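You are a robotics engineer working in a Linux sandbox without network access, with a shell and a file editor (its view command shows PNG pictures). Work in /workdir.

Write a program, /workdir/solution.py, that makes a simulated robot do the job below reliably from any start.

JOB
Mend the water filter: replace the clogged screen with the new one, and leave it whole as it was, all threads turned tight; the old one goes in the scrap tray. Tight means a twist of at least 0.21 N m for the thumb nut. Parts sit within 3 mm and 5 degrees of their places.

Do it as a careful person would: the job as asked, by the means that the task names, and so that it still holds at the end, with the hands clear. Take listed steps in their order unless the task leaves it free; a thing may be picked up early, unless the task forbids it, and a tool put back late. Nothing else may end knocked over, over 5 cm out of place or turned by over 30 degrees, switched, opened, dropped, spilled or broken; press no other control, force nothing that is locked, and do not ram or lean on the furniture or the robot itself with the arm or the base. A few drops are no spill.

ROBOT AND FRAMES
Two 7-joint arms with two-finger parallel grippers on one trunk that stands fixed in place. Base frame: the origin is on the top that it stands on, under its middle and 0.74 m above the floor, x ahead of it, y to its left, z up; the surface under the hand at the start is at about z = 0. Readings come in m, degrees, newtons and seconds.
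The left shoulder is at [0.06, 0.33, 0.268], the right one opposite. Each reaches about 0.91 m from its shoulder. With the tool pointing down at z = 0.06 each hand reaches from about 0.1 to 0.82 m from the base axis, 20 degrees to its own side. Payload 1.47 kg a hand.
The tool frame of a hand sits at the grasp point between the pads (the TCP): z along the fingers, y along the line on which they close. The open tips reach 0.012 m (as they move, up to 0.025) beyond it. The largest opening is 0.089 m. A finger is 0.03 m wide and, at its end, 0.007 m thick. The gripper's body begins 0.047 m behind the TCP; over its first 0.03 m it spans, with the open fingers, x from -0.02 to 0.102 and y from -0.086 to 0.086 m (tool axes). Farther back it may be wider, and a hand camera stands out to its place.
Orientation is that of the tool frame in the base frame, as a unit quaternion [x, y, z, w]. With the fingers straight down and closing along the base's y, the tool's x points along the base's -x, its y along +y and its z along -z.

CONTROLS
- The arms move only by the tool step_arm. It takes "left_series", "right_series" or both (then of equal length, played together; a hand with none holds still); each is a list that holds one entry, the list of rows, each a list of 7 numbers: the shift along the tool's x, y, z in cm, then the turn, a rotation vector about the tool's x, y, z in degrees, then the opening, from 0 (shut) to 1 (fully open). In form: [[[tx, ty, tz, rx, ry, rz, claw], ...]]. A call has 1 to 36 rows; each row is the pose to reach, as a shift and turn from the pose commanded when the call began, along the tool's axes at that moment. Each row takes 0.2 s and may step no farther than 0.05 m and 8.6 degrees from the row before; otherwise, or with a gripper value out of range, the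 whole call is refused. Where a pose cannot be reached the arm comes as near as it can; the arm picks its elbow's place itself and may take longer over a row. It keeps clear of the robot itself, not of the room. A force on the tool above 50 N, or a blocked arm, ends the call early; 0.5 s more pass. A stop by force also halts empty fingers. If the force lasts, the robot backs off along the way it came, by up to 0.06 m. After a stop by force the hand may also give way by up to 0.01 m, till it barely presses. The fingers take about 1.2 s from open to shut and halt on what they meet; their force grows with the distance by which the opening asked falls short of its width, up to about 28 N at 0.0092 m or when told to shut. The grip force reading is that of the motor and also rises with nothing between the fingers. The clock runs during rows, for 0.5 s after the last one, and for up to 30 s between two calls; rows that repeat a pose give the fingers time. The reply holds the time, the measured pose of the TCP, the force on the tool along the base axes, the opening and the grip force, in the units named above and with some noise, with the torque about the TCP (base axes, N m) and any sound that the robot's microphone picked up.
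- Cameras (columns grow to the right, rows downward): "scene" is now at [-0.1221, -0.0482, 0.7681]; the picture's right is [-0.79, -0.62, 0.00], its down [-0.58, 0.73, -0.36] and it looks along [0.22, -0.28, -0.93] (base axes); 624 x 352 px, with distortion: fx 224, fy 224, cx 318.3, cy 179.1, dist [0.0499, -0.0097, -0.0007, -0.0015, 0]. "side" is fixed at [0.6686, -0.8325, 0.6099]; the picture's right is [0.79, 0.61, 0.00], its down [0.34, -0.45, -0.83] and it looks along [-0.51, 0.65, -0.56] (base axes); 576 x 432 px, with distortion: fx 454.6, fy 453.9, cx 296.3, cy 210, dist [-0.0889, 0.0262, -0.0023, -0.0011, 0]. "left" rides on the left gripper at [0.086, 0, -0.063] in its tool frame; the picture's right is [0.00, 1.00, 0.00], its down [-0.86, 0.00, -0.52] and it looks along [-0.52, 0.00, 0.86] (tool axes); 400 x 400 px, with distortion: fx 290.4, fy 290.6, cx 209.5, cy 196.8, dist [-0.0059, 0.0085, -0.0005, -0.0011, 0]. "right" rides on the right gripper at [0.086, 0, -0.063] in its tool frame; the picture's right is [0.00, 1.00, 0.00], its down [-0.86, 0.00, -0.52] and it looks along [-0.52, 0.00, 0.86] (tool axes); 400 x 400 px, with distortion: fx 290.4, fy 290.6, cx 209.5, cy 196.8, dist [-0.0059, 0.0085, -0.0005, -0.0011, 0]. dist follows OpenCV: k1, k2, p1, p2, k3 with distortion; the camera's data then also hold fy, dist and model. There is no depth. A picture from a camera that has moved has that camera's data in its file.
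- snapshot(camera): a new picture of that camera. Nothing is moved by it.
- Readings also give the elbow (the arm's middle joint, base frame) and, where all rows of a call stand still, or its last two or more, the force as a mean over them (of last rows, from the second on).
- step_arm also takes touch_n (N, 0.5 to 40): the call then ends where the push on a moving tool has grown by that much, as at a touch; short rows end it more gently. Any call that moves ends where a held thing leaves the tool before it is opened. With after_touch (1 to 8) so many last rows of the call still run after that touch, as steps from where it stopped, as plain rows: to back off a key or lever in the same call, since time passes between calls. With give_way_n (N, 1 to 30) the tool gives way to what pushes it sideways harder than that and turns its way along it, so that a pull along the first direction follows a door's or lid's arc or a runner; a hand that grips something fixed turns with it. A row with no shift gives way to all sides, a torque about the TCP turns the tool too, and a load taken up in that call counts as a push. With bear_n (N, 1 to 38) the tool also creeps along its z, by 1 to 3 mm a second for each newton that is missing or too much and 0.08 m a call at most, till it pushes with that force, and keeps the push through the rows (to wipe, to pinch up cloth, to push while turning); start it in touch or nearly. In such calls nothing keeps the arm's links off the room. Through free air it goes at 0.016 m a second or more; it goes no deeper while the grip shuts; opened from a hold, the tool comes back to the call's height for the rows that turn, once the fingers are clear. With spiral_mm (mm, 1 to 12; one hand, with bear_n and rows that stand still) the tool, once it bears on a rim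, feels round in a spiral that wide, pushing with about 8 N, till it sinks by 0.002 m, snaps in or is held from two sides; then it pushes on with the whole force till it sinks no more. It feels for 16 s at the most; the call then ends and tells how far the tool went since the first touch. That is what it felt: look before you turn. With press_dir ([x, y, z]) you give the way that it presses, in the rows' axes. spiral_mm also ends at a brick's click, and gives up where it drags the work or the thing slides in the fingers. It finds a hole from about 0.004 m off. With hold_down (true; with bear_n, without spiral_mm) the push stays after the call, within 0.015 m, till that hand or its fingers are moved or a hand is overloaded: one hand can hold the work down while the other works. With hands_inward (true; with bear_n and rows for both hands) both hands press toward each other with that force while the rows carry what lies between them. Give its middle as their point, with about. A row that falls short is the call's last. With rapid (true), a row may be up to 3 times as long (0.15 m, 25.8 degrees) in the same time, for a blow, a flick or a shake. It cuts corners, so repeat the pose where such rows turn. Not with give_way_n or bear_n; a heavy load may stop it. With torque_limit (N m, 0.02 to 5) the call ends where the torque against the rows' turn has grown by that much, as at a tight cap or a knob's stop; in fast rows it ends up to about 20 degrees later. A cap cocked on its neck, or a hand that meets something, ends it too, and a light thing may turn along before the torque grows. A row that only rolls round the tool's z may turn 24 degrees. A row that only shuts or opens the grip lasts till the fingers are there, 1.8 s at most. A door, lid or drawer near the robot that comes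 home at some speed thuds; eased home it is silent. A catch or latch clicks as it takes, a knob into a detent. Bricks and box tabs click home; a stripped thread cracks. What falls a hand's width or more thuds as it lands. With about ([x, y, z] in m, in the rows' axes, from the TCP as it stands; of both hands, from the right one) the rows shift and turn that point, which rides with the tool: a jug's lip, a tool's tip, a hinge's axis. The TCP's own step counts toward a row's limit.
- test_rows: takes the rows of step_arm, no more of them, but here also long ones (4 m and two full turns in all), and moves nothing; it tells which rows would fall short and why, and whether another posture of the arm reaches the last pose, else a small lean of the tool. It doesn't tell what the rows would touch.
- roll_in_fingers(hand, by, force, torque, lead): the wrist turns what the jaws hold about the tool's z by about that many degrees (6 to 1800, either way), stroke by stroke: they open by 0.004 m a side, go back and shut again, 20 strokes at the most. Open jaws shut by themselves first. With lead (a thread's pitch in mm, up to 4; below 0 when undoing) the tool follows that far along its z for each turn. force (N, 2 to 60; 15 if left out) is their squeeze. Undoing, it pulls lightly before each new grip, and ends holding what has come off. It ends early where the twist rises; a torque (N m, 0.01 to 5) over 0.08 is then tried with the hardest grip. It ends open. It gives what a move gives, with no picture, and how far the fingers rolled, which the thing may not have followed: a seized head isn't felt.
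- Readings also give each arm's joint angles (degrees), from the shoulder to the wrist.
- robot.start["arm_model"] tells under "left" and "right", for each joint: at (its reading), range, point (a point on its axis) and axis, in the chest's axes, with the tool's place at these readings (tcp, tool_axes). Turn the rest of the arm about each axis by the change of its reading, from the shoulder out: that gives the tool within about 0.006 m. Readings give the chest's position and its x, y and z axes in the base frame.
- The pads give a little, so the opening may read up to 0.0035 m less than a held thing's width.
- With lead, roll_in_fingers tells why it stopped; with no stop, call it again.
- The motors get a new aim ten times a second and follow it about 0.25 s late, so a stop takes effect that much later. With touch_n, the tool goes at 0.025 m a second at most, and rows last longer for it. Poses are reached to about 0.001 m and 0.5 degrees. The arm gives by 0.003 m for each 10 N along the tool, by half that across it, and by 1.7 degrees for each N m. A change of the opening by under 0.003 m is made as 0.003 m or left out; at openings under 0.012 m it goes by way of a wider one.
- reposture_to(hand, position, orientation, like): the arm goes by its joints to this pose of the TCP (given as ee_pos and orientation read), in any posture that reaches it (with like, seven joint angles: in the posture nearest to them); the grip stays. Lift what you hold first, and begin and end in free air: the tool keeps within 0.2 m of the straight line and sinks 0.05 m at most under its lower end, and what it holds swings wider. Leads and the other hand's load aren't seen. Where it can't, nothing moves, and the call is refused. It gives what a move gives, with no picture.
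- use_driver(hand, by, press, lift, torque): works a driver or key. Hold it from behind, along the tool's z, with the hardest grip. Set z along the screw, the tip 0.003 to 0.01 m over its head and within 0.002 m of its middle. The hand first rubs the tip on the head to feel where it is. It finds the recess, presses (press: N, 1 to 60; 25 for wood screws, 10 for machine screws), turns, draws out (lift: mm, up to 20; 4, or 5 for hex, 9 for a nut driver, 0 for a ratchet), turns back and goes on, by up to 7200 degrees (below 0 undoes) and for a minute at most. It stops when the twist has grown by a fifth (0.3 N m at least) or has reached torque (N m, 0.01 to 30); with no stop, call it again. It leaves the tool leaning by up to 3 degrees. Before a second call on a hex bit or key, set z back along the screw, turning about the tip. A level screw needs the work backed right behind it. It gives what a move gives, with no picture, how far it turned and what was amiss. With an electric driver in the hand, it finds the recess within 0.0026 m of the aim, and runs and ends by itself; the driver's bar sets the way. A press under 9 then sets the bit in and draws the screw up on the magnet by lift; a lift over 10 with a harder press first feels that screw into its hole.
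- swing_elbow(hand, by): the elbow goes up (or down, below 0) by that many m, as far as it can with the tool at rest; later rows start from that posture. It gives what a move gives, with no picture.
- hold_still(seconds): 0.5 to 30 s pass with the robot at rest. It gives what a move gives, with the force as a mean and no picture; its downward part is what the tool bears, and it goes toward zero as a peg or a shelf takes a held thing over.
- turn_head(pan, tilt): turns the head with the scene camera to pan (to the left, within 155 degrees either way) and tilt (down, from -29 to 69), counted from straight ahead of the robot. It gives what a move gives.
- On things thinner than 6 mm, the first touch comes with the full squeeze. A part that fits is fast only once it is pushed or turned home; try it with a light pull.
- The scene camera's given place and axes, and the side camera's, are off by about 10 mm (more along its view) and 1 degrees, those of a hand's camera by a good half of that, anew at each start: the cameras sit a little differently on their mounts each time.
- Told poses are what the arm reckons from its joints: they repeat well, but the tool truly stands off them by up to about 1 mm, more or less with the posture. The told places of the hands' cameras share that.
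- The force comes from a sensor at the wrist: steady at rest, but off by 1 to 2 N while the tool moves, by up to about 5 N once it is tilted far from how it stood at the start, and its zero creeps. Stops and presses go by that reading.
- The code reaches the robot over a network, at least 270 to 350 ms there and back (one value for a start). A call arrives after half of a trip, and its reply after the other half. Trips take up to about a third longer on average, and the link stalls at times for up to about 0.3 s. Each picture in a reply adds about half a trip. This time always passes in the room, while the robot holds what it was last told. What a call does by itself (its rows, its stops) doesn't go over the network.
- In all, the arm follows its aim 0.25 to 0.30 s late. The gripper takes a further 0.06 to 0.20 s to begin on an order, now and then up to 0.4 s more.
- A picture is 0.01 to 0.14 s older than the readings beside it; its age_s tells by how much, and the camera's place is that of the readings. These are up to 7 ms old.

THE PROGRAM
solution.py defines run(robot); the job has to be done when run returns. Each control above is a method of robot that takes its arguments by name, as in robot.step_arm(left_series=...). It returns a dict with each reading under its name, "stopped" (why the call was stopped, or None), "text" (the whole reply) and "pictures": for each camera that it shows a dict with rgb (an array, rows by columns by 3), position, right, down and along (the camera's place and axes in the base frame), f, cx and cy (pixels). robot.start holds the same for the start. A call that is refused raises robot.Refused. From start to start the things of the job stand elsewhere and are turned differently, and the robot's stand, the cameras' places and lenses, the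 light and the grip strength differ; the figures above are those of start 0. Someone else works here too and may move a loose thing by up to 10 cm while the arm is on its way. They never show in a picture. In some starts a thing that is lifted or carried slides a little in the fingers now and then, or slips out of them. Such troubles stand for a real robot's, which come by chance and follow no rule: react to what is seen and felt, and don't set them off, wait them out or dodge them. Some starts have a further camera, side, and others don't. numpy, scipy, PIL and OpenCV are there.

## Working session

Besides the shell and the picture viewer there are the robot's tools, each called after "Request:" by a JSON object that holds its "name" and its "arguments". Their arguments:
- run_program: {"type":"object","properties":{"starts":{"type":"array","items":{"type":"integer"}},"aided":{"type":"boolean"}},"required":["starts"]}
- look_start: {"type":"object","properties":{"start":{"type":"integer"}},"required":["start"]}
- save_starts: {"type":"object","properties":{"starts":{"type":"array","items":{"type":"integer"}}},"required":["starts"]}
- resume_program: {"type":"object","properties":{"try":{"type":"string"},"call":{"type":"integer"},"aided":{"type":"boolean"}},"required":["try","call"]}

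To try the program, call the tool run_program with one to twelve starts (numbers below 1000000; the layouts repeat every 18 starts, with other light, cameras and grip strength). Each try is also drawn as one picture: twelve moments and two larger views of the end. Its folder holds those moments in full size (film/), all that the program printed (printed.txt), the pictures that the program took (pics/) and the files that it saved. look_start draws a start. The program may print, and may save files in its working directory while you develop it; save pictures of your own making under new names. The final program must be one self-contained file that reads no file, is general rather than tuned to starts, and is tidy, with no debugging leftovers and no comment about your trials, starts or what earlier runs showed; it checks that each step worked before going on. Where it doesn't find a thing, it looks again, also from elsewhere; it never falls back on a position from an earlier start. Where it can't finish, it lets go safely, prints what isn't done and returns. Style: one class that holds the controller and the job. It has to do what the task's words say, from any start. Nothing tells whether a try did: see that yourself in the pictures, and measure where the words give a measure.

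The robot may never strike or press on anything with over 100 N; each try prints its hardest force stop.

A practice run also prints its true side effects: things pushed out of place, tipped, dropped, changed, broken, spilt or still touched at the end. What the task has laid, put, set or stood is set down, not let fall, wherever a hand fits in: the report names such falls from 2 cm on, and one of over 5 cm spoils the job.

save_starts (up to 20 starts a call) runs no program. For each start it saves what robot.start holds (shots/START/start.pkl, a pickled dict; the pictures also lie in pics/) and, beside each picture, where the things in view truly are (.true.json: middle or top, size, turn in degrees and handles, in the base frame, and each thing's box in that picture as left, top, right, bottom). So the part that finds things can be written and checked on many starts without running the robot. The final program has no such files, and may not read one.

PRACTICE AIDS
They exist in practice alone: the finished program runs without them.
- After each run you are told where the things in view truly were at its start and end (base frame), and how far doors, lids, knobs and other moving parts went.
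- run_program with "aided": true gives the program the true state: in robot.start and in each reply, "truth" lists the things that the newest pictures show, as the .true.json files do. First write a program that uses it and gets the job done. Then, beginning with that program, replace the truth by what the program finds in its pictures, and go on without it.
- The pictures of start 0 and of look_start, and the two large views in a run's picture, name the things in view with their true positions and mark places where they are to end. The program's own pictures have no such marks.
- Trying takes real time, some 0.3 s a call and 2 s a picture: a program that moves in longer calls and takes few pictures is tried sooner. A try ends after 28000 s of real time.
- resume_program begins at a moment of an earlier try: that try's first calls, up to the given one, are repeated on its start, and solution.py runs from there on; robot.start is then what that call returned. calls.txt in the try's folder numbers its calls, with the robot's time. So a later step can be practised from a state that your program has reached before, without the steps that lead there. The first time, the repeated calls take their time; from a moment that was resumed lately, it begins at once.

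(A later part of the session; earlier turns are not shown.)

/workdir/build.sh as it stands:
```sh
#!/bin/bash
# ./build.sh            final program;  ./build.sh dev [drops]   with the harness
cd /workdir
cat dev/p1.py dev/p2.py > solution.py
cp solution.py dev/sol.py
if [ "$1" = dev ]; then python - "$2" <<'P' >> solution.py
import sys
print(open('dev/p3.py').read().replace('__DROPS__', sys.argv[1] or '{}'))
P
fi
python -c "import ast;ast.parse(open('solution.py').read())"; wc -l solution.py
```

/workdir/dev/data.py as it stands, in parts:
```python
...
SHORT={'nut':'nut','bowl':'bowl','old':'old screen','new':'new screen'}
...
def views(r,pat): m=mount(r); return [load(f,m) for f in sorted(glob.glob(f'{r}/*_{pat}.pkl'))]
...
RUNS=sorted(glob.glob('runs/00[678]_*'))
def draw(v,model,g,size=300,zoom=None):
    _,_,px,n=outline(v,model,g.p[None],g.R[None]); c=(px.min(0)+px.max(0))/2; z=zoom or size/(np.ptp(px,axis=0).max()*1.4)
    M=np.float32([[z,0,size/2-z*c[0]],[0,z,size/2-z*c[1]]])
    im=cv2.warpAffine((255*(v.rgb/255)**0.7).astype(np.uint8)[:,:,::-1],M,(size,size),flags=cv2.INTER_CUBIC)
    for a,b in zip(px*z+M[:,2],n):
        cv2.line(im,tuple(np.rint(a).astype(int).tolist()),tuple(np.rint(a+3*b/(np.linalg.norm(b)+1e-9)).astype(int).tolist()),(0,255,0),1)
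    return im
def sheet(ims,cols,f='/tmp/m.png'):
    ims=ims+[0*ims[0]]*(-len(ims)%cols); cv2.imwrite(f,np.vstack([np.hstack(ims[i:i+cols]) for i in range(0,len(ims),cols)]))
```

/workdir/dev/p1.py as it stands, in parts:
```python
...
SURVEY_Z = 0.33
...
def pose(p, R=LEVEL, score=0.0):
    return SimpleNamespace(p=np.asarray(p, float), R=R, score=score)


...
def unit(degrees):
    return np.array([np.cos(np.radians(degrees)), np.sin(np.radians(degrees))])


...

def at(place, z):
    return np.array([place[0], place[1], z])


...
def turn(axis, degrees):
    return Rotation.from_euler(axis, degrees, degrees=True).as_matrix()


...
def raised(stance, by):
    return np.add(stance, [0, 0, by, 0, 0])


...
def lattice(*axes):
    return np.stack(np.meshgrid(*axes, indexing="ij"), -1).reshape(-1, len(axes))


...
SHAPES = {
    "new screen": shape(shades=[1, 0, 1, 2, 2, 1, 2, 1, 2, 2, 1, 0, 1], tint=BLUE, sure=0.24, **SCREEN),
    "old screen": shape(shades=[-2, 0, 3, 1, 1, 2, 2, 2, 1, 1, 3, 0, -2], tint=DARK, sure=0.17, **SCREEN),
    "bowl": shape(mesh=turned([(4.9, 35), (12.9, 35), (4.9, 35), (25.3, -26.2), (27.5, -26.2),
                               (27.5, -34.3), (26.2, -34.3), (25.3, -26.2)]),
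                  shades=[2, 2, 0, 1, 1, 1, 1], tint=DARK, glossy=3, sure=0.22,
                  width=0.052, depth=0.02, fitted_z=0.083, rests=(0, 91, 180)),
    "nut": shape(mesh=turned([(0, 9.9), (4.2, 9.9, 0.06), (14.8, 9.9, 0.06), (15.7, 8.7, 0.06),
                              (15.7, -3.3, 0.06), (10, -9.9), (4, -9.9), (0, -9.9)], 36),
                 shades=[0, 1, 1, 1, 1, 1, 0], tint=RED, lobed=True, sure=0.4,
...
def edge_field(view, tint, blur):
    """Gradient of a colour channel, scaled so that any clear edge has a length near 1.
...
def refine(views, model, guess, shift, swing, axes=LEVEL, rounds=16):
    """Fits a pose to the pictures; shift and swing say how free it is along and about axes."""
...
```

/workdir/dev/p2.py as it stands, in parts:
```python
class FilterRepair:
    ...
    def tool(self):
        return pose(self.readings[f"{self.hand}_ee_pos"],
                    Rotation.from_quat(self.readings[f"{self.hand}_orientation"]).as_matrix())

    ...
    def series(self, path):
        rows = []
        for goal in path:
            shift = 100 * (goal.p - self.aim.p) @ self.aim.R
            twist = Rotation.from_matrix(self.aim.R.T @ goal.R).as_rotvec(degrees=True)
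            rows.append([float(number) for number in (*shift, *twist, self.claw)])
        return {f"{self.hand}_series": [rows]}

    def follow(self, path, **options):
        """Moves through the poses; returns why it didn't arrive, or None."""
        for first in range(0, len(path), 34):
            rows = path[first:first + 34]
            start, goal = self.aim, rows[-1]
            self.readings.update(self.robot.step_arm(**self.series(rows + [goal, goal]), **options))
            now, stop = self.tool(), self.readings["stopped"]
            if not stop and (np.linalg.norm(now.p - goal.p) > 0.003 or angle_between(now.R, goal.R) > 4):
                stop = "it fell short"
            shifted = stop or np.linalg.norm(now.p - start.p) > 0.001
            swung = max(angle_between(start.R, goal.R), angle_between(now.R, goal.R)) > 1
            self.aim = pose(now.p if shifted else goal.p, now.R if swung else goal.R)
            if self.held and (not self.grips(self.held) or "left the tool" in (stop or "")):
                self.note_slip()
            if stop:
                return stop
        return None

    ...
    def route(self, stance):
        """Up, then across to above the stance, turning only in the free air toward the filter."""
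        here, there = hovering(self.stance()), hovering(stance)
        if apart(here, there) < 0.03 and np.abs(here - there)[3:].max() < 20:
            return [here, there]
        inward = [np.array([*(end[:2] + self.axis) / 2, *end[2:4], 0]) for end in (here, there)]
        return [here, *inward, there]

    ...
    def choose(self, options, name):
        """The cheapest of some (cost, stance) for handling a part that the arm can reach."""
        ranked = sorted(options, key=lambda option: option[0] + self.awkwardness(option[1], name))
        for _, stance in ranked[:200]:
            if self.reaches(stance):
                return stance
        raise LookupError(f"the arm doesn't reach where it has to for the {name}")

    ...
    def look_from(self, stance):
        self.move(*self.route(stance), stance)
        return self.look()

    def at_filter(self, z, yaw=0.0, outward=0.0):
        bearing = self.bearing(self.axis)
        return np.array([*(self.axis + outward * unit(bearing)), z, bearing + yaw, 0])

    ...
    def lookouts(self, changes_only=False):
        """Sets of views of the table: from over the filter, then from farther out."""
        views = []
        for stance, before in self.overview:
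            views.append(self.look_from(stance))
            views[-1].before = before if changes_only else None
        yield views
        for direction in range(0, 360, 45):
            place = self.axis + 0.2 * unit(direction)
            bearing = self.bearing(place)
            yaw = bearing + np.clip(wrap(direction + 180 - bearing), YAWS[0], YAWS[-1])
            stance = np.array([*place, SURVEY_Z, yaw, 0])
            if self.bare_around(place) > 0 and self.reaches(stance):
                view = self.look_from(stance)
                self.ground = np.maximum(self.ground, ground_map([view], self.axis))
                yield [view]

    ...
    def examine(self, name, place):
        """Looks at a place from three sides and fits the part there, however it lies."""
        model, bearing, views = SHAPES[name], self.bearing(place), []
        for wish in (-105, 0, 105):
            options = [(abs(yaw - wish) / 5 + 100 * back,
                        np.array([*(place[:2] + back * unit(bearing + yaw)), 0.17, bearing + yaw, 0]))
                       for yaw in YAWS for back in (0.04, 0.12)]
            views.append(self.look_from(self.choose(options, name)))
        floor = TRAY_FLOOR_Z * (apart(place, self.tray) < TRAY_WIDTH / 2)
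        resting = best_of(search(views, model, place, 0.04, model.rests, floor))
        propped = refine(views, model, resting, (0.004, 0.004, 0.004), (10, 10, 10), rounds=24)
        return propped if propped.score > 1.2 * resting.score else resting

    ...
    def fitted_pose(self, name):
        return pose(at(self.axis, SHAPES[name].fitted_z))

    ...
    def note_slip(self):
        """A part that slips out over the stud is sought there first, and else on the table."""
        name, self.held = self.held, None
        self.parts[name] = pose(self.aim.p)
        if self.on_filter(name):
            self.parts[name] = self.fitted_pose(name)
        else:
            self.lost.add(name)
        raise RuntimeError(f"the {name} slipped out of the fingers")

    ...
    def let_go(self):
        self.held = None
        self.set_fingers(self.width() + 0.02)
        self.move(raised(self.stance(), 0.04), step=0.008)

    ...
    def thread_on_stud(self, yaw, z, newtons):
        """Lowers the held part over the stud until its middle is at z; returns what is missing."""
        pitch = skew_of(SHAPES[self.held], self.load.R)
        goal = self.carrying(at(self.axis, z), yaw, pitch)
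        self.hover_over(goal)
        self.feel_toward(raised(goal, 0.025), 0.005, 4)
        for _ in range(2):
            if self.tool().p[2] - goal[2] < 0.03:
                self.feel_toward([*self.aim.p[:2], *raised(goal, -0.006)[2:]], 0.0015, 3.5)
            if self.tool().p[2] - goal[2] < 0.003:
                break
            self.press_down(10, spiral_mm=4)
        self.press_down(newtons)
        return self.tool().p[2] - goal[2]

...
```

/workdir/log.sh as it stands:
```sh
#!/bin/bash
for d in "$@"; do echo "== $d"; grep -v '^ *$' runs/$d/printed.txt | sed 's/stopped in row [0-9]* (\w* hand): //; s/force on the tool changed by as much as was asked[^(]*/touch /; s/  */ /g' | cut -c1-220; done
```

```bash
cd /workdir && ./log.sh $(ls runs | tail -2)
```

```text
== 013_start2
Done: find the filter.
 mount [ 3.6 2.5 -3.5 -0.2 -0.1 0.2] nut at [205.9 64.3 127.9] lean 0 az 0 score 0.00 | err [ 0.9 -0.7 -0.1] tilt 0
 new screen at [96. 84.6 31. ] lean 0 az 0 score 0.37 | err [ 1. -1.4 0. ] tilt 0 tray [ 115.7 -172.5]
Done: find the tray and the new screen.
 height 8 nut 0.1261 [0.205, 0.065, 0.128]
 turn 262.8 it has come off its thread and is still held [205.7 65.3 157.3 149.1 -0. ] 0.0316 [0.205, 0.065, 0.144]
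 choose nut [315.5 124.5 29. -23.8 -0.2] rel 15 cost 4 awk 0 tests 5
 SLID 9 nut [ 0.5 -0. 19.1] -0 -> [-3.5 -0. 18.5] 2 | true [-0.8 0.4 14.4] tilt 1 pitch -0
 choose nut [317.6 2.2 28.6 -51.8 2.5] rel 0 cost 4 awk 0 tests 1
 held 10 nut [-3.5 -0. 18.5] 2 -> [-3.5 -0. 18.5] 2 | true [-1.1 0.7 14.9] tilt 2 pitch 2
 293.0 [317.6 2.6 26.2 -51.8 2.5] F [-0.4, 0.6, -0.2] w 0.0316 ['touch_n'] the touch ([0.317, 0.003, 0.012], 2)
 confirm 11 nut at [318.3 1.8 9.9] lean 0 az 0 score 0.68 | err [ 1.3 -1.2 -0.1] tilt 0 moved 3.5
Done: take the nut off.
 choose bowl [315.7 124.5 54.2 -23.8 -0.1] rel 15 cost 4 awk 0 tests 1
 held 12 bowl [ 0.3 0. 19.9] -0 -> [ 0.3 0. 19.9] -0 | true [ 0.8 0.5 19.7] tilt 0 pitch 0
 334.2 [315.3 123.7 55.5 -23.8 -0.1] F [-0.3, 0.6, -0.7] w 0.0516 ['touch_n'] the touch ([0.315, 0.123, 0.035], 0)
 confirm 13 bowl at [316.4 122.8 34.3] lean 0 az 0 score 0.36 | err [ 1.4 -0.2 -0.7] tilt 0 moved 1.7
Done: take the bowl off.
 choose old screen [ 135.6 -172.5 59. 23.6 0.1] rel 105 cost 15 awk 84 tests 1
 held 14 old screen [ 0. -0. 24.] 0 -> [ 0. -0. 24.] 0 | true [-1. -0.3 23.6] tilt 0 pitch -0
 378.5 [ 135.4 -173.3 59.5 23.6 0.1] F [-0.2, 0.8, 0.0] w 0.036 ['touch_n'] the touch ([0.134, -0.173, 0.035], 0)
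 confirm 15 old screen at [ 134.3 -173.8 35. ] lean 0 az 0 score 0.35 | err [ 0.3 -0.8 0. ] tilt 0 moved 1.9
Done: scrap the old screen.
 choose new screen [96. 84.6 55. 53.3 0. ] rel 135 cost 0 awk 19 tests 1
 confirm 16 new screen at [96.2 83.9 31. ] lean 0 az 0 score 0.37 | err [ 1.2 -2.1 0. ] tilt 0 moved 0.7
 confirm 17 new screen at [ 96.3 117.5 31. ] lean 0 az 0 score 0.01 | err [ -7.7 100.5 0. ] tilt 0 moved 33.6
Trying again: the new screen isn't where it was.
 sighting 18 new screen at [104.5 15.7 31. ] lean 0 az 0 score 0.40 | err [ 0.5 -1.3 0. ] tilt 0
 choose new screen [ 121.3 -103.1 170. -81.9 0. ] rel 0 cost 33 awk 0 tests 1
 choose new screen [ 121.3 -103.1 170. -81.9 0. ] rel 0 cost 12 awk 0 tests 1
 choose new screen [141.3 31.4 170. 23.1 0. ] rel 98 cost 4 awk 2 tests 1
 examine 21 new screen at [105.2 16. 31. ] lean 0 az 0 score 0.38 | err [ 1.2 -1. 0. ] tilt 0
 choose new screen [109.8 14.1 49.4 -21.8 -15. ] rel 59 cost 33 awk 33 tests 4
 confirm 22 new screen at [104.1 15.7 31. ] lean 0 az 0 score 0.38 | err [ 0.1 -1.3 0. ] tilt 0 moved 1.2
 confirm 23 new screen at [105.5 16. 31. ] lean 0 az 0 score 0.39 | err [ 1.5 -1. 0. ] tilt 0 moved 1.5
 confirm 24 new screen at [106.4 16. 31. ] lean 0 az 0 score 0.25 | err [ 2.4 -1. 0. ] tilt 0 moved 0.9
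 held 25 new screen [-0.3 0. 19.2] -15 -> [-0.3 0. 19.2] -15 | true [-1.2 0.4 19.2] tilt 15 pitch 0
 465.5 [208.9 59.8 97.5 -61.2 -14.9] F [0.2, 0.8, 0.0] w 0.0348 ['touch_n'] the touch ([0.206, 0.065, 0.079], 0)
 468.1 [208.9 59.8 97.5 -61.2 -14.9] F [-0.1, 2.5, 9.0] w 0.0348 ['bear_n'] ([0.206, 0.065, 0.079], 0)
 threaded new screen missing 0.0
 472.8 [208.9 59.8 133.6 -61.2 -14.9] F [-0.3, 0.6, -0.2] w 0.0548 [] it fell short 
Trying again: the arm didn't arrive: it fell short.
 held 26 new screen [ 0. 0. 24.4] -0 -> [ 0. 0. 24.4] -0 | true [-0.7 0.1 24.1] tilt 0 pitch 0
 506.6 [206.3 64. 103.6 -61.2 -0.1] F [-0.2, 0.5, -0.2] w 0.0348 ['touch_n'] the touch ([0.205, 0.064, 0.079], 0)
 509.3 [206.3 64. 103.6 -61.2 -0.1] F [-3.1, 5.2, 10.3] w 0.0348 ['bear_n'] ([0.205, 0.064, 0.079], 0)
 threaded new screen missing 0.2
 514.0 [206.2 64.3 139.8 -61.2 -0.1] F [-0.5, 0.5, -0.7] w 0.0548 [] it fell short 
Trying again: the arm didn't arrive: it fell short.
 held 27 new screen [-0.1 0. 23.7] -0 -> [-0.1 0. 23.7] -0 | true [-0.4 0.8 23.3] tilt 0 pitch 0
 547.0 [206. 64.3 102.8 -61.2 -0.1] F [-0.6, 0.9, 0.0] w 0.0348 ['touch_n'] the touch ([0.205, 0.064, 0.079], 0)
 549.6 [206. 64.3 102.8 -61.2 -0.1] F [-3.4, 5.8, 10.6] w 0.0348 ['bear_n'] ([0.205, 0.064, 0.079], 0)
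 threaded new screen missing 0.0
 554.5 [206.2 64.2 139.2 -61.2 -0.1] F [-0.3, 0.5, -0.7] w 0.0548 [] it fell short 
Trying again: the arm didn't arrive: it fell short.
 held 28 new screen [-0.2 0. 23.7] -0 -> [-0.2 0. 23.7] -0 | true [-0.6 0.6 24.1] tilt 0 pitch 0
 586.1 [206.1 64. 112.4 -61.2 -0.1] F [-0.5, 0.6, -0.6] w 0.0348 ['touch_n'] the touch ([0.205, 0.064, 0.089], 0)
 589.5 [206.3 65.3 102.7 -61.2 -0.1] F [-0.5, 0.7, -0.2] w 0.0348 ['bear_n', 'spiral_mm'] it sank and bears again, or is held from two sides; the comm ([0.205, 0.066, 0.079], 0)
 591.0 [206.4 65. 102.7 -61.2 -0.1] F [-0.5, 0.8, 0.0] w 0.0348 ['touch_n'] the touch ([0.206, 0.065, 0.079], 0)
 593.6 [206.4 65. 102.7 -61.2 -0.1] F [-3.2, 5.2, 10.2] w 0.0348 ['bear_n'] ([0.206, 0.065, 0.079], 0)
 threaded new screen missing 0.0
 598.3 [206.1 64.8 139.6 -61.2 -0.1] F [-0.3, 0.4, -0.7] w 0.0548 [] it fell short 
Trying again: the arm didn't arrive: it fell short.
 held 29 new screen [ 0.1 0. 23.9] 0 -> [ 0.1 0. 23.9] 0 | true [ 0.2 0.6 23.9] tilt 0 pitch 0
 629.6 [206. 64.1 113.3 -61.2 0.1] F [-0.5, 0.8, -0.5] w 0.0348 ['touch_n'] the touch ([0.206, 0.064, 0.089], 0)
 632.9 [206.2 64.9 103. -61.2 0.1] F [-1.2, 0.6, -0.4] w 0.0348 ['bear_n', 'spiral_mm'] it sank and bears again, or is held from two sides; the comm ([0.206, 0.065, 0.079], 0)
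 634.2 [206.2 64.8 103. -61.2 0.1] F [-0.9, 0.8, -0.2] w 0.0348 ['touch_n'] the touch ([0.206, 0.064, 0.079], 0)
 636.8 [206.2 64.8 103. -61.2 0.1] F [-3.1, 4.4, 7.7] w 0.0348 ['bear_n'] ([0.206, 0.064, 0.079], 0)
 threaded new screen missing 0.1
 641.5 [206.3 64.9 139.2 -61.2 0.1] F [-0.2, 0.6, -0.8] w 0.0548 [] it fell short 
Trying again: the arm didn't arrive: it fell short.
 held 30 new screen [-0.7 0. 24.3] 1 -> [-0.7 0. 24.3] 1 | true [-1. 1. 24.3] tilt 0 pitch 0
 672.9 [206.4 64. 113.3 -61.2 0.6] F [-0.6, 0.9, -0.2] w 0.0348 ['touch_n'] the touch ([0.206, 0.064, 0.089], 1)
 675.7 [206.2 64.1 103.4 -61.2 0.6] F [-0.4, 0.7, 0.3] w 0.0348 ['bear_n', 'spiral_mm'] it sank and bears again, or is held from two sides; the comm ([0.205, 0.064, 0.079], 1)
 677.1 [206.4 63.8 103.4 -61.3 1.7] F [-0.6, 0.7, 0.2] w 0.0348 ['touch_n'] the touch ([0.205, 0.064, 0.079], 1)
 679.8 [206.4 63.8 103.4 -61.3 1.7] F [-3.4, 5.5, 10.7] w 0.0348 ['bear_n'] ([0.206, 0.064, 0.079], 1)
 threaded new screen missing 0.1
 684.3 [206.1 64.4 140. -61.3 1.7] F [-0.3, 0.6, -0.6] w 0.0548 [] it fell short 
Trying again: the arm didn't arrive: it fell short.
 held 31 new screen [-0.3 -0. 24.1] 0 -> [-0.3 -0. 24.1] 0 | true [-1. 0.4 23.9] tilt 0 pitch 0
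 715.9 [205.6 64.2 112.5 -61.2 0.1] F [0.1, 0.7, -0.3] w 0.0348 ['touch_n'] the touch ([0.205, 0.064, 0.088], 0)
 733.8 [206.5 65.6 102.9 -61.2 0.1] F [-3.4, -4.3, 6.7] w 0.0348 ['bear_n', 'spiral_mm'] it fell short ([0.205, 0.066, 0.079], 0)
 735.1 [206.5 65.6 102.9 -61.2 0.1] F [-0.6, -0.1, 0.2] w 0.0348 ['touch_n'] the touch ([0.205, 0.066, 0.079], 0)
 737.7 [206.5 65.6 102.9 -61.2 0.1] F [-5.8, 2.8, 12.3] w 0.0348 ['bear_n'] ([0.206, 0.065, 0.079], 0)
 threaded new screen missing -0.1
 742.4 [206.2 66.2 138.3 -61.2 0.1] F [-0.5, 0.3, -0.3] w 0.0548 [] it fell short 
Trying again: the arm didn't arrive: it fell short.
 held 32 new screen [ 0.3 -0. 24.6] 0 -> [ 0.3 -0. 24.6] 0 | true [-0.7 0.3 24.6] tilt 0 pitch 0
 775.7 [205.8 64.4 103.6 -61.2 0.1] F [-0.5, 0.6, 0.3] w 0.0348 ['touch_n'] the touch ([0.205, 0.064, 0.079], 0)
 778.4 [205.8 64.4 103.6 -61.2 0.1] F [-3.4, 5.5, 11.0] w 0.0348 ['bear_n'] ([0.205, 0.064, 0.079], 0)
 threaded new screen missing -0.0
 783.1 [205.6 65. 139.7 -61.2 0.1] F [-0.3, 0.3, -0.1] w 0.0548 [] it fell short 
Trying again: the arm didn't arrive: it fell short.
 held 33 new screen [-0.1 -0. 24.1] -0 -> [-0.1 -0. 24.1] -0 | true [-1.3 0.5 24.2] tilt 0 pitch 0
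 815.9 [205.7 64.4 103. -61.2 -0. ] F [-0.5, 0.7, 0.4] w 0.0348 ['touch_n'] the touch ([0.205, 0.065, 0.079], 0)
 818.6 [205.7 64.4 103. -61.2 -0. ] F [-1.2, 5.4, 10.5] w 0.0348 ['bear_n'] ([0.205, 0.064, 0.079], 0)
 threaded new screen missing -0.1
 823.1 [206. 64.5 138.9 -61.2 -0. ] F [-0.3, 0.4, -0.2] w 0.0548 [] it fell short 
Trying again: the arm didn't arrive: it fell short.
 held 34 new screen [ 1.1 0. 23.7] -0 -> [ 1.1 0. 23.7] -0 | true [-0.1 0.4 23.8] tilt 0 pitch 0
 855.9 [205.5 65. 102.8 -61.2 -0. ] F [-0.7, 0.7, 0.2] w 0.0348 ['touch_n'] the touch ([0.205, 0.064, 0.079], 0)
 858.5 [205.5 65. 102.8 -61.2 -0. ] F [-2.8, 4.3, 8.1] w 0.0348 ['bear_n'] ([0.205, 0.064, 0.079], 0)
 threaded new screen missing 0.1
 863.2 [205.2 65.6 139.4 -61.2 -0. ] F [-0.3, 0.7, -0.3] w 0.0548 [] it fell short 
Trying again: the arm didn't arrive: it fell short.
 held 35 new screen [ 0.7 -0. 24.4] -0 -> [ 0.7 -0. 24.4] -0 | true [ 0.1 0.6 24.1] tilt 0 pitch 0
 896.1 [205.5 65. 103.4 -61.2 -0.1] F [-0.8, 1.1, -0.2] w 0.0348 ['touch_n'] the touch ([0.205, 0.065, 0.079], 0)
 898.8 [205.5 65. 103.4 -61.2 -0.1] F [-1.2, 5.0, 9.6] w 0.0348 ['bear_n'] ([0.205, 0.064, 0.079], 0)
 threaded new screen missing -0.1
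 903.3 [205.3 65.4 139.2 -61.2 -0.1] F [-0.8, 0.8, -0.3] w 0.0548 [] it fell short 
Trying again: the arm didn't arrive: it fell short.
 held 36 new screen [ 0.6 -0. 24.2] -0 -> [ 0.6 -0. 24.2] -0 | true [ 0.3 0.4 24.5] tilt 0 pitch 0
 936.3 [205.4 64.7 103.1 -61.2 -0. ] F [-1.0, 1.3, 0.4] w 0.0348 ['touch_n'] the touch ([0.205, 0.064, 0.079], 0)
 939.0 [205.4 64.7 103.1 -61.2 -0. ] F [-3.0, 4.9, 8.1] w 0.0348 ['bear_n'] ([0.205, 0.064, 0.079], 0)
 threaded new screen missing -0.1
 943.8 [205.2 64.8 140. -61.2 -0. ] F [-0.5, 0.8, -0.4] w 0.0548 [] it fell short 
Trying again: the arm didn't arrive: it fell short.
 held 37 new screen [ 0.2 -0. 24.2] -0 -> [ 0.2 -0. 24.2] -0 | true [ 0.1 0.2 23.9] tilt 0 pitch 0
 977.0 [205.7 64.4 103. -61.2 -0. ] F [-1.0, 0.7, 0.2] w 0.0348 ['touch_n'] the touch ([0.205, 0.064, 0.079], 0)
 979.6 [205.7 64.4 103. -61.2 -0. ] F [-3.1, 4.3, 7.9] w 0.0348 ['bear_n'] ([0.205, 0.064, 0.079], 0)
 threaded new screen missing -0.2
 984.1 [205.6 64.9 139.7 -61.2 -0. ] F [-1.0, 0.7, -0.3] w 0.0548 [] it fell short 
Trying again: the arm didn't arrive: it fell short.
 held 38 new screen [ 0.2 -0. 24. ] -0 -> [ 0.2 -0. 24. ] -0 | true [-0.2 0.7 24. ] tilt 0 pitch 0
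 1017.1 [205.9 64.4 103.2 -61.2 -0. ] F [-0.7, 0.7, 0.2] w 0.0348 ['touch_n'] the touch ([0.205, 0.065, 0.079], 0)
 1019.8 [205.9 64.4 103.2 -61.2 -0. ] F [-2.9, 4.3, 8.1] w 0.0348 ['bear_n'] ([0.205, 0.064, 0.079], 0)
 threaded new screen missing 0.2
 1024.3 [205.8 64.6 139.5 -61.2 -0. ] F [-1.0, 0.7, 0.0] w 0.0548 [] it fell short 
Trying again: the arm didn't arrive: it fell short.
 held 39 new screen [ 0.7 -0. 24. ] -0 -> [ 0.7 -0. 24. ] -0 | true [ 0.1 0.2 23.3] tilt 0 pitch 0
 1057.2 [205.8 65.3 102.5 -61.2 -0. ] F [-1.2, 0.8, -0.1] w 0.0348 ['touch_n'] the touch ([0.205, 0.065, 0.079], 0)
 1059.9 [205.8 65.3 102.5 -61.2 -0. ] F [-3.4, 4.6, 11.4] w 0.0348 ['bear_n'] ([0.205, 0.064, 0.079], 0)
 threaded new screen missing -0.5
 1064.4 [205.2 65.3 138.3 -61.2 -0. ] F [-1.2, 0.9, -0.3] w 0.0548 [] it fell short 
Trying again: the arm didn't arrive: it fell short.
Stopping: too many attempts failed. Not done: fit the new screen, fit the bowl, tighten the nut.
== 013_start7
Done: find the filter.
 mount [ 3.5 -5.3 -7.7 0.1 -0. 0.7] nut at [ 240.5 -233.2 127.9] lean 0 az 0 score 0.00 | err [ 0.5 -0.2 -0.1] tilt 0
 new screen at [101.2 -55.9 31. ] lean 0 az 0 score 0.41 | err [ 0.2 0.1 -0. ] tilt 0 tray [ 301.8 -417.4]
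Done: find the tray and the new screen.
 height 8 nut 0.1274 [0.24, -0.233, 0.128]
 turn 260.4 it has come off its thread and is still held [ 240.9 -233.5 158.3 247.7 -0. ] 0.0328 [0.241, -0.234, 0.14]
 choose nut [ 350.6 -172.9 28.4 73.4 -0.1] rel 45 cost 4 awk 1 tests 11
 held 9 nut [-0.2 -0. 18.5] -0 -> [-0.2 -0. 18.5] -0 | true [-0.1 -0.5 17.8] tilt 1 pitch 0
 287.8 [ 350.2 -172.2 27.8 73.4 -0.1] F [-0.4, 0.2, 0.5] w 0.0328 ['touch_n'] the touch ([0.35, -0.173, 0.01], 0)
 confirm 10 nut at [ 350.3 -174.1 9.9] lean 0 az 0 score 0.66 | err [ 0.3 -0.1 -0.1] tilt 0 moved 1.0
Done: take the nut off.
 choose bowl [210.7 -82.9 54.1 58.6 0.1] rel 0 cost 5 awk 0 tests 1
 held 11 bowl [-0.4 0. 19.8] 0 -> [-0.4 0. 19.8] 0 | true [-1. 0.6 20.1] tilt 0 pitch 0
 329.4 [211.3 -82.9 54.9 58.6 0.1] F [-0.9, 0.0, 0.9] w 0.0504 ['touch_n'] the touch ([0.211, -0.084, 0.035], 0)
 confirm 12 bowl at [211. -83.6 34.3] lean 0 az 0 score 0.37 | err [-0. 0.4 -0.7] tilt 0 moved 0.6
Done: take the bowl off.
 choose old screen [ 301.8 -417.7 59.1 -94.9 0.1] rel -75 cost 0 awk 66 tests 1
 held 13 old screen [-0.3 0. 24.1] 0 -> [-0.3 0. 24.1] 0 | true [-0.1 -0.2 23.9] tilt 0 pitch -0
 374.6 [ 302. -418.4 58.9 -94.9 0.1] F [-0.4, 0.3, 0.5] w 0.0349 ['touch_n'] the touch ([0.302, -0.418, 0.035], 0)
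 confirm 14 old screen at [ 302. -417.6 35. ] lean 0 az 0 score 0.36 | err [0. 0.4 0. ] tilt 0 moved 0.3
Done: scrap the old screen.
 choose new screen [101.2 -55.9 55. -23.6 0. ] rel -105 cost 0 awk 10 tests 1
 confirm 15 new screen at [100.8 -55.5 31. ] lean 0 az 0 score 0.38 | err [-0.2 0.5 -0. ] tilt 0 moved 0.5
 confirm 16 new screen at [101. -56.2 31. ] lean 0 az 0 score 0.43 | err [ 0. -0.2 -0. ] tilt 0 moved 0.7
 confirm 17 new screen at [101.4 -56.1 31. ] lean 0 az 0 score 0.41 | err [ 0.4 -0.1 -0. ] tilt 0 moved 0.4
 held 18 new screen [ 0.8 0. 24.1] -0 -> [ 0.8 0. 24.1] -0 | true [ 1. 0.3 23.8] tilt 0 pitch 0
 421.9 [ 240.4 -233.7 103.3 28.2 -0.1] F [-0.9, 0.2, 0.4] w 0.0356 ['touch_n'] the touch ([0.241, -0.234, 0.079], 0)
 424.5 [ 240.4 -233.7 103.3 28.2 -0.1] F [-4.8, 0.2, 10.4] w 0.0356 ['bear_n'] ([0.241, -0.234, 0.079], 0)
 threaded new screen missing 0.1
 429.2 [ 239.5 -234. 139. 28.2 -0.1] F [-0.5, 0.0, 0.0] w 0.0554 [] it fell short 
Trying again: the arm didn't arrive: it fell short.
 held 19 new screen [ 1. -0. 24.7] -0 -> [ 1. -0. 24.7] -0 | true [ 0.8 0.7 24.9] tilt 0 pitch 0
 462.2 [ 240.2 -233.5 103.6 28.2 -0.4] F [-0.8, -0.2, 0.7] w 0.0356 ['touch_n'] the touch ([0.241, -0.233, 0.079], 0)
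 464.8 [ 240.2 -233.5 103.6 28.2 -0.4] F [-5.1, -2.1, 9.0] w 0.0356 ['bear_n'] ([0.241, -0.233, 0.079], 0)
 threaded new screen missing -0.1
 469.6 [ 239.9 -233.6 140.5 28.2 -0.4] F [-0.4, 0.1, 0.2] w 0.0554 [] it fell short 
Trying again: the arm didn't arrive: it fell short.
 held 20 new screen [ 0.7 0. 24.6] -0 -> [ 0.7 0. 24.6] -0 | true [ 0.8 0.3 25. ] tilt 0 pitch 0
 502.7 [ 240.1 -233.4 103.7 28.2 -0.1] F [-0.3, 0.1, 1.1] w 0.0356 ['touch_n'] the touch ([0.241, -0.233, 0.079], 0)
 505.4 [ 240.1 -233.4 103.7 28.2 -0.1] F [-6.2, -2.2, 11.9] w 0.0356 ['bear_n'] ([0.241, -0.233, 0.079], 0)
 threaded new screen missing 0.1
 509.9 [ 240. -233.5 140.3 28.2 -0.1] F [-0.5, 0.2, 0.2] w 0.0554 [] it fell short 
Trying again: the arm didn't arrive: it fell short.
 held 21 new screen [-0.5 -0. 24.2] -0 -> [-0.5 -0. 24.2] -0 | true [ 0. 0.3 24.3] tilt 0 pitch 0
 543.0 [ 241.1 -233.3 103. 28.2 -0.3] F [-0.8, 0.3, 0.7] w 0.0356 ['touch_n'] the touch ([0.241, -0.234, 0.079], 0)
 545.6 [ 241.1 -233.3 103. 28.2 -0.3] F [-5.3, -1.8, 8.9] w 0.0356 ['bear_n'] ([0.241, -0.233, 0.079], 0)
 threaded new screen missing -0.1
 550.3 [ 240.7 -233.5 139.7 28.2 -0.3] F [-0.3, 0.1, 0.1] w 0.0554 [] it fell short 
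Trying again: the arm didn't arrive: it fell short.
 held 22 new screen [ 0.6 -0. 23.5] -0 -> [ 0.6 -0. 23.5] -0 | true [ 0.2 -0. 23. ] tilt 0 pitch 0
 583.5 [ 240.2 -233.9 102.5 28.2 -0.3] F [-0.8, 0.5, 1.1] w 0.0356 ['touch_n'] the touch ([0.241, -0.233, 0.079], 0)
 586.2 [ 240.2 -233.9 102.5 28.2 -0.3] F [-5.3, -1.5, 9.3] w 0.0356 ['bear_n'] ([0.241, -0.233, 0.079], 0)
 threaded new screen missing 0.0
 590.7 [ 239.7 -233.9 139.2 28.2 -0.3] F [-0.3, 0.2, 0.2] w 0.0554 [] it fell short 
Trying again: the arm didn't arrive: it fell short.
 held 23 new screen [ 0.8 -0. 24.6] -0 -> [ 0.8 -0. 24.6] -0 | true [ 0.8 0.1 24.9] tilt 0 pitch 0
 622.6 [ 240. -233.5 112.4 28.2 -0.3] F [-0.6, 0.1, 0.2] w 0.0356 ['touch_n'] the touch ([0.241, -0.233, 0.088], 0)
 629.3 [ 239.9 -235. 103.6 28.2 -0.3] F [-1.3, 0.7, 1.0] w 0.0356 ['bear_n', 'spiral_mm'] it sank and bears again, or is held from two sides; the com ([0.241, -0.234, 0.079], 1)
 630.7 [ 240.1 -234.8 103.6 28.2 -0.3] F [-0.5, 0.3, 0.4] w 0.0356 ['touch_n'] the touch ([0.241, -0.234, 0.079], 1)
 633.4 [ 240.1 -234.8 103.6 28.2 -0.3] F [-4.8, 0.8, 10.0] w 0.0356 ['bear_n'] ([0.241, -0.234, 0.079], 0)
 threaded new screen missing 0.0
 638.2 [ 239.7 -235. 140. 28.2 -0.3] F [-0.6, 0.2, 0.1] w 0.0554 [] it fell short 
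Trying again: the arm didn't arrive: it fell short.
 held 24 new screen [-0.7 0. 23.5] 0 -> [-0.7 0. 23.5] 0 | true [-0.5 -0.2 23.1] tilt 0 pitch 0
 669.9 [ 241.6 -232.4 113.4 28.2 0.4] F [-1.0, 0.1, 0.7] w 0.0356 ['touch_n'] the touch ([0.241, -0.232, 0.09], 0)
 673.1 [ 240.4 -233. 102.6 28.2 0.4] F [-0.8, 0.2, 1.1] w 0.0356 ['bear_n', 'spiral_mm'] it sank and bears again, or is held from two sides; the com ([0.24, -0.233, 0.079], 0)
 674.6 [ 240.7 -232.8 102.6 28.2 0.4] F [-0.8, 0.0, 0.9] w 0.0356 ['touch_n'] the touch ([0.241, -0.233, 0.079], 0)
 677.2 [ 240.7 -232.8 102.6 28.2 0.4] F [-5.2, -1.6, 8.8] w 0.0356 ['bear_n'] ([0.241, -0.233, 0.079], 0)
 threaded new screen missing 0.1
 681.9 [ 240.3 -233.3 139.4 28.2 0.4] F [-0.6, 0.4, 0.1] w 0.0554 [] it fell short 
Trying again: the arm didn't arrive: it fell short.
 held 25 new screen [-1.7 0. 24.5] 1 -> [-1.7 0. 24.5] 1 | true [-1.3 0.1 24.2] tilt 0 pitch 0
 714.0 [ 242.9 -231.6 114.7 28.2 0.7] F [-1.2, 0.0, 0.4] w 0.0356 ['touch_n'] the touch ([0.242, -0.232, 0.09], 0)
 716.8 [ 241.7 -232.9 103.4 28.4 1.7] F [-0.5, 0.2, 0.6] w 0.0353 ['bear_n', 'spiral_mm'] it sank and bears again, or is held from two sides; the com ([0.241, -0.233, 0.079], 1)
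 718.2 [ 242.4 -232.2 103.8 28.2 1.2] F [-0.4, 0.1, 0.5] w 0.0353 ['touch_n'] the touch ([0.241, -0.233, 0.08], 2)
 720.9 [ 242.4 -232.2 103.8 28.2 1.2] F [-4.8, 0.4, 10.1] w 0.0353 ['bear_n'] ([0.242, -0.233, 0.08], 2)
 threaded new screen missing 0.2
 725.7 [ 242. -233.1 139.9 28.2 1.2] F [-0.9, 0.1, 0.1] w 0.0551 [] it fell short 
Trying again: the arm didn't arrive: it fell short.
 held 26 new screen [ 0.8 0. 24.3] -0 -> [ 0.8 0. 24.3] -0 | true [ 0.9 -0. 24.2] tilt 0 pitch 0
 758.8 [ 240.2 -233.1 103.3 28.2 -0.4] F [-0.6, 0.3, 1.1] w 0.0353 ['touch_n'] the touch ([0.241, -0.233, 0.079], 0)
 761.5 [ 240.2 -233.1 103.3 28.2 -0.4] F [-2.9, -2.4, 10.0] w 0.0353 ['bear_n'] ([0.241, -0.233, 0.079], 0)
 threaded new screen missing -0.1
 766.3 [ 239.8 -233.5 139.6 28.2 -0.4] F [-0.8, 0.4, 0.3] w 0.0551 [] it fell short 
Trying again: the arm didn't arrive: it fell short.
 held 27 new screen [ 0.9 -0. 24.9] -1 -> [ 0.9 -0. 24.9] -1 | true [ 0.9 0.3 25. ] tilt 0 pitch 0
 799.4 [ 239.9 -233.7 103.7 28.2 -0.6] F [-0.7, 0.2, 1.1] w 0.0353 ['touch_n'] the touch ([0.24, -0.233, 0.079], 0)
 802.2 [ 239.9 -233.7 103.7 28.2 -0.6] F [-2.3, -2.7, 9.8] w 0.0353 ['bear_n'] ([0.241, -0.233, 0.079], 0)
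 threaded new screen missing -0.2
 806.7 [ 239. -233.2 139.7 28.2 -0.6] F [-0.3, 0.2, 0.5] w 0.0551 [] it fell short 
Trying again: the arm didn't arrive: it fell short.
 held 28 new screen [ 0.8 0. 24.5] -0 -> [ 0.8 0. 24.5] -0 | true [ 0.9 0. 24.1] tilt 0 pitch 0
 839.9 [ 240.1 -233.2 103.8 28.2 -0.2] F [-1.1, 0.1, 0.8] w 0.0353 ['touch_n'] the touch ([0.241, -0.233, 0.079], 0)
 842.6 [ 240.1 -233.2 103.8 28.2 -0.2] F [-3.5, 0.5, 7.9] w 0.0353 ['bear_n'] ([0.241, -0.233, 0.079], 0)
 threaded new screen missing 0.2
 847.3 [ 239.7 -233.2 140.4 28.2 -0.2] F [-0.6, 0.4, 0.0] w 0.0551 [] it fell short 
Trying again: the arm didn't arrive: it fell short.
 held 29 new screen [ 1. 0. 24.3] -0 -> [ 1. 0. 24.3] -0 | true [ 0.5 0.2 24.1] tilt 0 pitch 0
 880.8 [ 239.6 -233.4 103.5 28.2 -0.4] F [-0.7, 0.7, 0.7] w 0.0349 ['touch_n'] the touch ([0.24, -0.233, 0.079], 0)
 883.4 [ 239.6 -233.4 103.5 28.2 -0.4] F [-2.5, -2.5, 9.8] w 0.0349 ['bear_n'] ([0.241, -0.233, 0.079], 0)
 threaded new screen missing 0.0
 888.0 [ 238.9 -234. 139.2 28.2 -0.4] F [-0.9, 0.4, 0.2] w 0.0547 [] it fell short 
Trying again: the arm didn't arrive: it fell short.
 held 30 new screen [ 1.3 0. 24.2] -0 -> [ 1.3 0. 24.2] -0 | true [ 1.3 0.1 24.4] tilt 0 pitch 0
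 921.4 [ 239.6 -233.3 103.4 28.2 -0.2] F [-1.1, 0.3, 0.8] w 0.0349 ['touch_n'] the touch ([0.241, -0.233, 0.079], 0)
 924.1 [ 239.6 -233.3 103.4 28.2 -0.2] F [-2.7, -2.7, 10.1] w 0.0349 ['bear_n'] ([0.241, -0.233, 0.079], 0)
 threaded new screen missing 0.2
 928.7 [ 239. -234. 139.7 28.2 -0.2] F [-0.7, 0.4, 0.1] w 0.0547 [] it fell short 
Trying again: the arm didn't arrive: it fell short.
 held 31 new screen [ 0.2 0. 24.2] -0 -> [ 0.2 0. 24.2] -0 | true [ 0.5 0.5 23.9] tilt 0 pitch 0
 961.6 [ 240.3 -232.7 103.4 28.2 -0.4] F [-0.6, 0.5, 0.7] w 0.0349 ['touch_n'] the touch ([0.241, -0.233, 0.079], 0)
 964.2 [ 240.3 -232.7 103.4 28.2 -0.4] F [-3.9, 1.4, 9.9] w 0.0349 ['bear_n'] ([0.241, -0.233, 0.079], 0)
 threaded new screen missing 0.2
 968.8 [ 240.1 -233.3 139.7 28.2 -0.4] F [-0.6, 0.5, 0.0] w 0.0547 [] it fell short 
Trying again: the arm didn't arrive: it fell short.
 held 32 new screen [ 0.8 0. 24. ] -0 -> [ 0.8 0. 24. ] -0 | true [ 1.2 -0.5 24.1] tilt 0 pitch 0
 1002.2 [ 240.3 -233.5 103.1 28.2 -0.4] F [-1.2, 0.3, 0.9] w 0.0349 ['touch_n'] the touch ([0.241, -0.233, 0.079], 0)
 1004.9 [ 240.3 -233.5 103.1 28.2 -0.4] F [-5.6, -1.7, 8.9] w 0.0349 ['bear_n'] ([0.241, -0.233, 0.079], 0)
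 threaded new screen missing 0.1
 1009.8 [ 239.7 -233.8 139.7 28.2 -0.4] F [-0.7, 0.5, -0.1] w 0.0547 [] it fell short 
Trying again: the arm didn't arrive: it fell short.
 held 33 new screen [ 1. 0. 24.] -0 -> [ 1. 0. 24.] -0 | true [ 1.1 0.3 23.9] tilt 0 pitch 0
 1042.6 [ 239.8 -233.5 103. 28.2 -0.5] F [-0.6, 0.1, 0.8] w 0.0349 ['touch_n'] the touch ([0.241, -0.233, 0.079], 0)
 1045.3 [ 239.8 -233.5 103. 28.2 -0.5] F [-5.1, -1.8, 9.1] w 0.0349 ['bear_n'] ([0.241, -0.233, 0.079], 0)
 threaded new screen missing -0.0
 1049.8 [ 239.5 -233.2 139.7 28.2 -0.5] F [-0.7, 0.3, 0.3] w 0.0547 [] it fell short 
Trying again: the arm didn't arrive: it fell short.
Stopping: too many attempts failed. Not done: fit the new screen, fit the bowl, tighten the nut.
```

```bash
cd /workdir && cat > /tmp/a.py <<'E'
import sys; sys.path.insert(0,'dev')
from data import *
from multiprocessing import Pool
cv2.setNumThreads(1)
def f(r):
    out=[]; ims=[]
    for k,n in SHORT.items():
        m=SHAPES[n]
        vs=[v for v in views(r,'held_'+k) if abs(v.tool.p[2]-0.21)<0.003 and v.opening>0.02]
        if k in('nut','bowl') and len(vs)<(2 if k=='nut' else 3): continue
        for v in vs[-1:]:
            p,R=v.tool.p,v.tool.R
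            e=pose(p+R[:,2]*(0.018 if k=='nut' else m.depth), R@turn('x',180))
            for mask in (0,1):
                if mask:
                    for b in (1.0,2.0): edge_field(v,m.tint,b); v.fields[m.tint,b]*=cv2.GaussianBlur(v.unhidden,(0,0),2)[...,None]
                g=refine([v],m,e,(0.002,0.0003,0.002),(0,4,0),R)
                d=g.p-e.p; a=g.R[:,2]@R; ray=e.p-v.p; ray/=np.linalg.norm(ray)
                out.append((k,mask,g.score,*(1000*d@R)[[0,2]],1000*np.cross(ray,R[:,1])@d,np.degrees(np.arctan2(a[0],-a[2]))))
                if k=='nut' and not mask: ims.append(draw(v,m,g,300))
    return out,ims
with Pool(2) as P: R=P.map(f,RUNS)
res=sum([r[0] for r in R],[]); sheet(sum([r[1] for r in R],[])[:8],4)
np.set_printoptions(precision=2,suppress=True)
for k in SHORT:
  for mask in (0,1):
    a=np.array([x[2:] for x in res if x[:2]==(k,mask)])
    print(k,mask,len(a),'score dx dz across pitch',a.mean(0),a.std(0))
E
OMP_NUM_THREADS=1 python /tmp/a.py
```

```text
nut 0 21 score dx dz across pitch [ 0.5  -1.89  1.71  0.03  0.55] [0.05 0.83 1.29 1.04 0.91]
nut 1 21 score dx dz across pitch [ 0.38 -1.74  1.59  0.02  0.37] [0.04 0.91 1.33 1.03 0.53]
bowl 0 23 score dx dz across pitch [ 0.44 -0.3   0.3  -0.01  0.07] [0.07 0.52 0.56 0.42 0.28]
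bowl 1 23 score dx dz across pitch [ 0.44 -0.31  0.3  -0.01  0.07] [0.07 0.52 0.56 0.42 0.28]
old 0 24 score dx dz across pitch [ 0.26  0.28  0.14 -0.3   0.42] [0.03 0.69 0.57 0.64 0.32]
old 1 24 score dx dz across pitch [ 0.22 -0.07  0.61 -0.37  0.14] [0.02 1.12 1.18 0.64 0.81]
new 0 23 score dx dz across pitch [ 0.36  0.07  0.11 -0.13  0.28] [0.03 0.58 0.66 0.58 0.25]
new 1 23 score dx dz across pitch [ 0.3   0.19  0.02 -0.15  0.33] [0.02 0.61 0.67 0.57 0.24]
```

View /tmp/m.png

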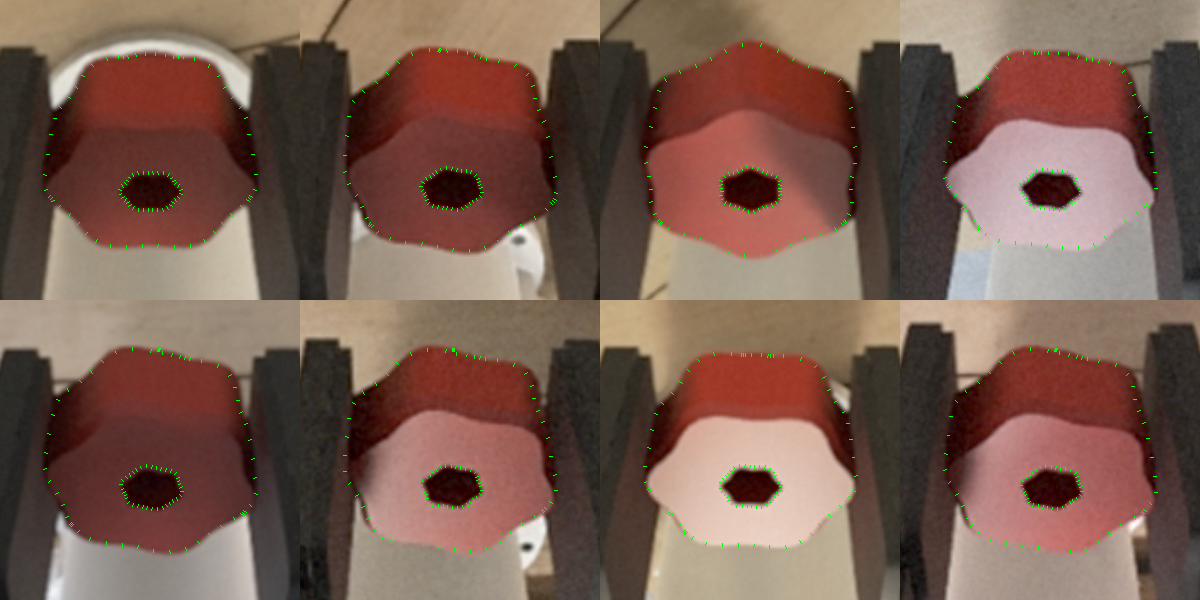

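```bash
cd /workdir && cat > ed.py <<'E'
def sub(f,*pairs):
    s=open(f).read()
    for a,b in zip(pairs[::2],pairs[1::2]):
        assert s.count(a)==1,(s.count(a),a)
        s=s.replace(a,b)
    open(f,'w').write(s)
E
python - <<'E'
from ed import sub
sub('dev/p1.py','(14.8, 9.9, 0.06), (15.7, 8.7, 0.06)','(14.5, 9.9, 0.06), (15.4, 8.7, 0.06)','(15.7, -3.3, 0.06)','(15.4, -3.3, 0.06)')
sub('dev/p2.py','''        rows = []
        for goal in path:
            shift = 100 * (goal.p - self.aim.p) @ self.aim.R
            twist = Rotation.from_matrix(self.aim.R.T @ goal.R).as_rotvec(degrees=True)
''','''        """Poses as rows of a call; their rotation vectors run on past half a turn."""
        rows, twist = [], np.zeros(3)
        for goal in path:
            shift = 100 * (goal.p - self.aim.p) @ self.aim.R
            before, twist = twist, Rotation.from_matrix(self.aim.R.T @ goal.R).as_rotvec(degrees=True)
            if np.linalg.norm(twist - before) > 180:
                twist *= 1 - 360 / np.linalg.norm(twist)
''',
'np.linalg.norm(now.p - goal.p) > 0.003 or','np.linalg.norm(now.p - goal.p) > 0.008 or',
'''        self.parts[name] = self.fitted_pose(name)
        self.let_go()
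        self.refitted.add(name)
''','''        self.parts[name] = self.fitted_pose(name)
        self.refitted.add(name)
        self.let_go()
''',
'''        for wish in (-105, 0, 105):
            options = [(abs(yaw - wish) / 5 + 100 * back,
                        np.array([*(place[:2] + back * unit(bearing + yaw)), 0.17, bearing + yaw, 0]))
                       for yaw in YAWS for back in (0.04, 0.12)]
            views.append(self.look_from(self.choose(options, name)))
''','''        yaws = bearing + np.array(YAWS)
        for wish in bearing + np.array([-105, 0, 105]):
            stance = self.choose([(abs(yaw - wish) / 5 + 100 * back, at(place[:2] + back * unit(yaw), 0.17, yaw, 0))
                                  for yaw, back in lattice(yaws, [0.0, 0.05, 0.12])], name)
            views.append(self.look_from(stance))
            yaws = yaws[np.abs(yaws - stance[3]) > 25]
''',
'np.array([*(end[:2] + self.axis) / 2, *end[2:4], 0])','at((end[:2] + self.axis) / 2, *end[2:4], 0)',
'np.array([*(self.axis + outward * unit(bearing)), z, bearing + yaw, 0])','at(self.axis + outward * unit(bearing), z, bearing + yaw, 0)',
'np.array([*place, SURVEY_Z, yaw, 0])','at(place, SURVEY_Z, yaw, 0)',
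'[*self.aim.p[:2], *raised(goal, -0.006)[2:]]','at(self.aim.p, *raised(goal, -0.006)[2:])')
sub('dev/p1.py','''def at(place, z):
    return np.array([place[0], place[1], z])''','''def at(place, *rest):
    """A place's x and y, followed by a height and, for a stance, by yaw and pitch."""
    return np.array([place[0], place[1], *rest])''')
E
./build.sh dev
```

```text
1280 solution.py
```

Request:
{"name": "run_program", "arguments": {"starts": [225,7], "aided": true}}

```text
start 225: the program ran to its end; ended at 705 s after 130 calls; force stops 0; side effects: none; picture: runs/014_start225/film.png
truly, at the start (base frame, m): new screen middle [0.11, -0.077, 0.031], turned -124.0 degrees; filter bowl middle [0.24, -0.163, 0.083], turned -45.0 degrees; thumb nut middle [0.24, -0.163, 0.128], turned -45.0 degrees; clogged screen middle [0.24, -0.163, 0.079], turned -45.0 degrees; scrap tray top [0.39, -0.346, 0.004], turned -16.0 degrees; leaflet middle [0.485, -0.053, 0.133], turned -34.0 degrees; scrap tray middle [0.39, -0.346, 0.015], turned -16.0 degrees
truly, at the end (base frame, m): new screen middle [0.241, -0.163, 0.079], turned -57.0 degrees; filter bowl middle [0.241, -0.163, 0.083], turned -40.0 degrees; thumb nut middle [0.24, -0.163, 0.128], turned -86.0 degrees; clogged screen middle [0.392, -0.327, 0.035], turned -162.0 degrees; scrap tray top [0.39, -0.346, 0.004], turned -16.0 degrees; leaflet middle [0.485, -0.053, 0.133], turned -34.0 degrees; scrap tray middle [0.39, -0.346, 0.015], turned -16.0 degrees

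start 7: the program ran to its end; ended at 822 s after 189 calls; force stops 0; side effects: none; picture: runs/014_start7/film.png
truly, at the start (base frame, m): new screen middle [0.101, -0.056, 0.031], turned 43.0 degrees; filter bowl middle [0.24, -0.233, 0.083], turned -45.0 degrees; thumb nut middle [0.24, -0.233, 0.128], turned -45.0 degrees; clogged screen middle [0.24, -0.233, 0.079], turned -45.0 degrees; scrap tray top [0.299, -0.415, 0.004], turned -4.0 degrees; leaflet middle [0.333, 0.043, 0.133], turned -29.0 degrees; scrap tray middle [0.299, -0.415, 0.015], turned -4.0 degrees
truly, at the end (base frame, m): new screen middle [0.241, -0.234, 0.079], turned -74.0 degrees; filter bowl middle [0.241, -0.233, 0.083], turned -45.0 degrees; thumb nut middle [0.24, -0.233, 0.128], turned -82.0 degrees; clogged screen middle [0.302, -0.418, 0.035], turned -168.0 degrees; scrap tray top [0.299, -0.415, 0.004], turned -4.0 degrees; scrap tray middle [0.299, -0.415, 0.015], turned -4.0 degrees; leaflet middle [0.333, 0.043, 0.133], turned -29.0 degrees
```

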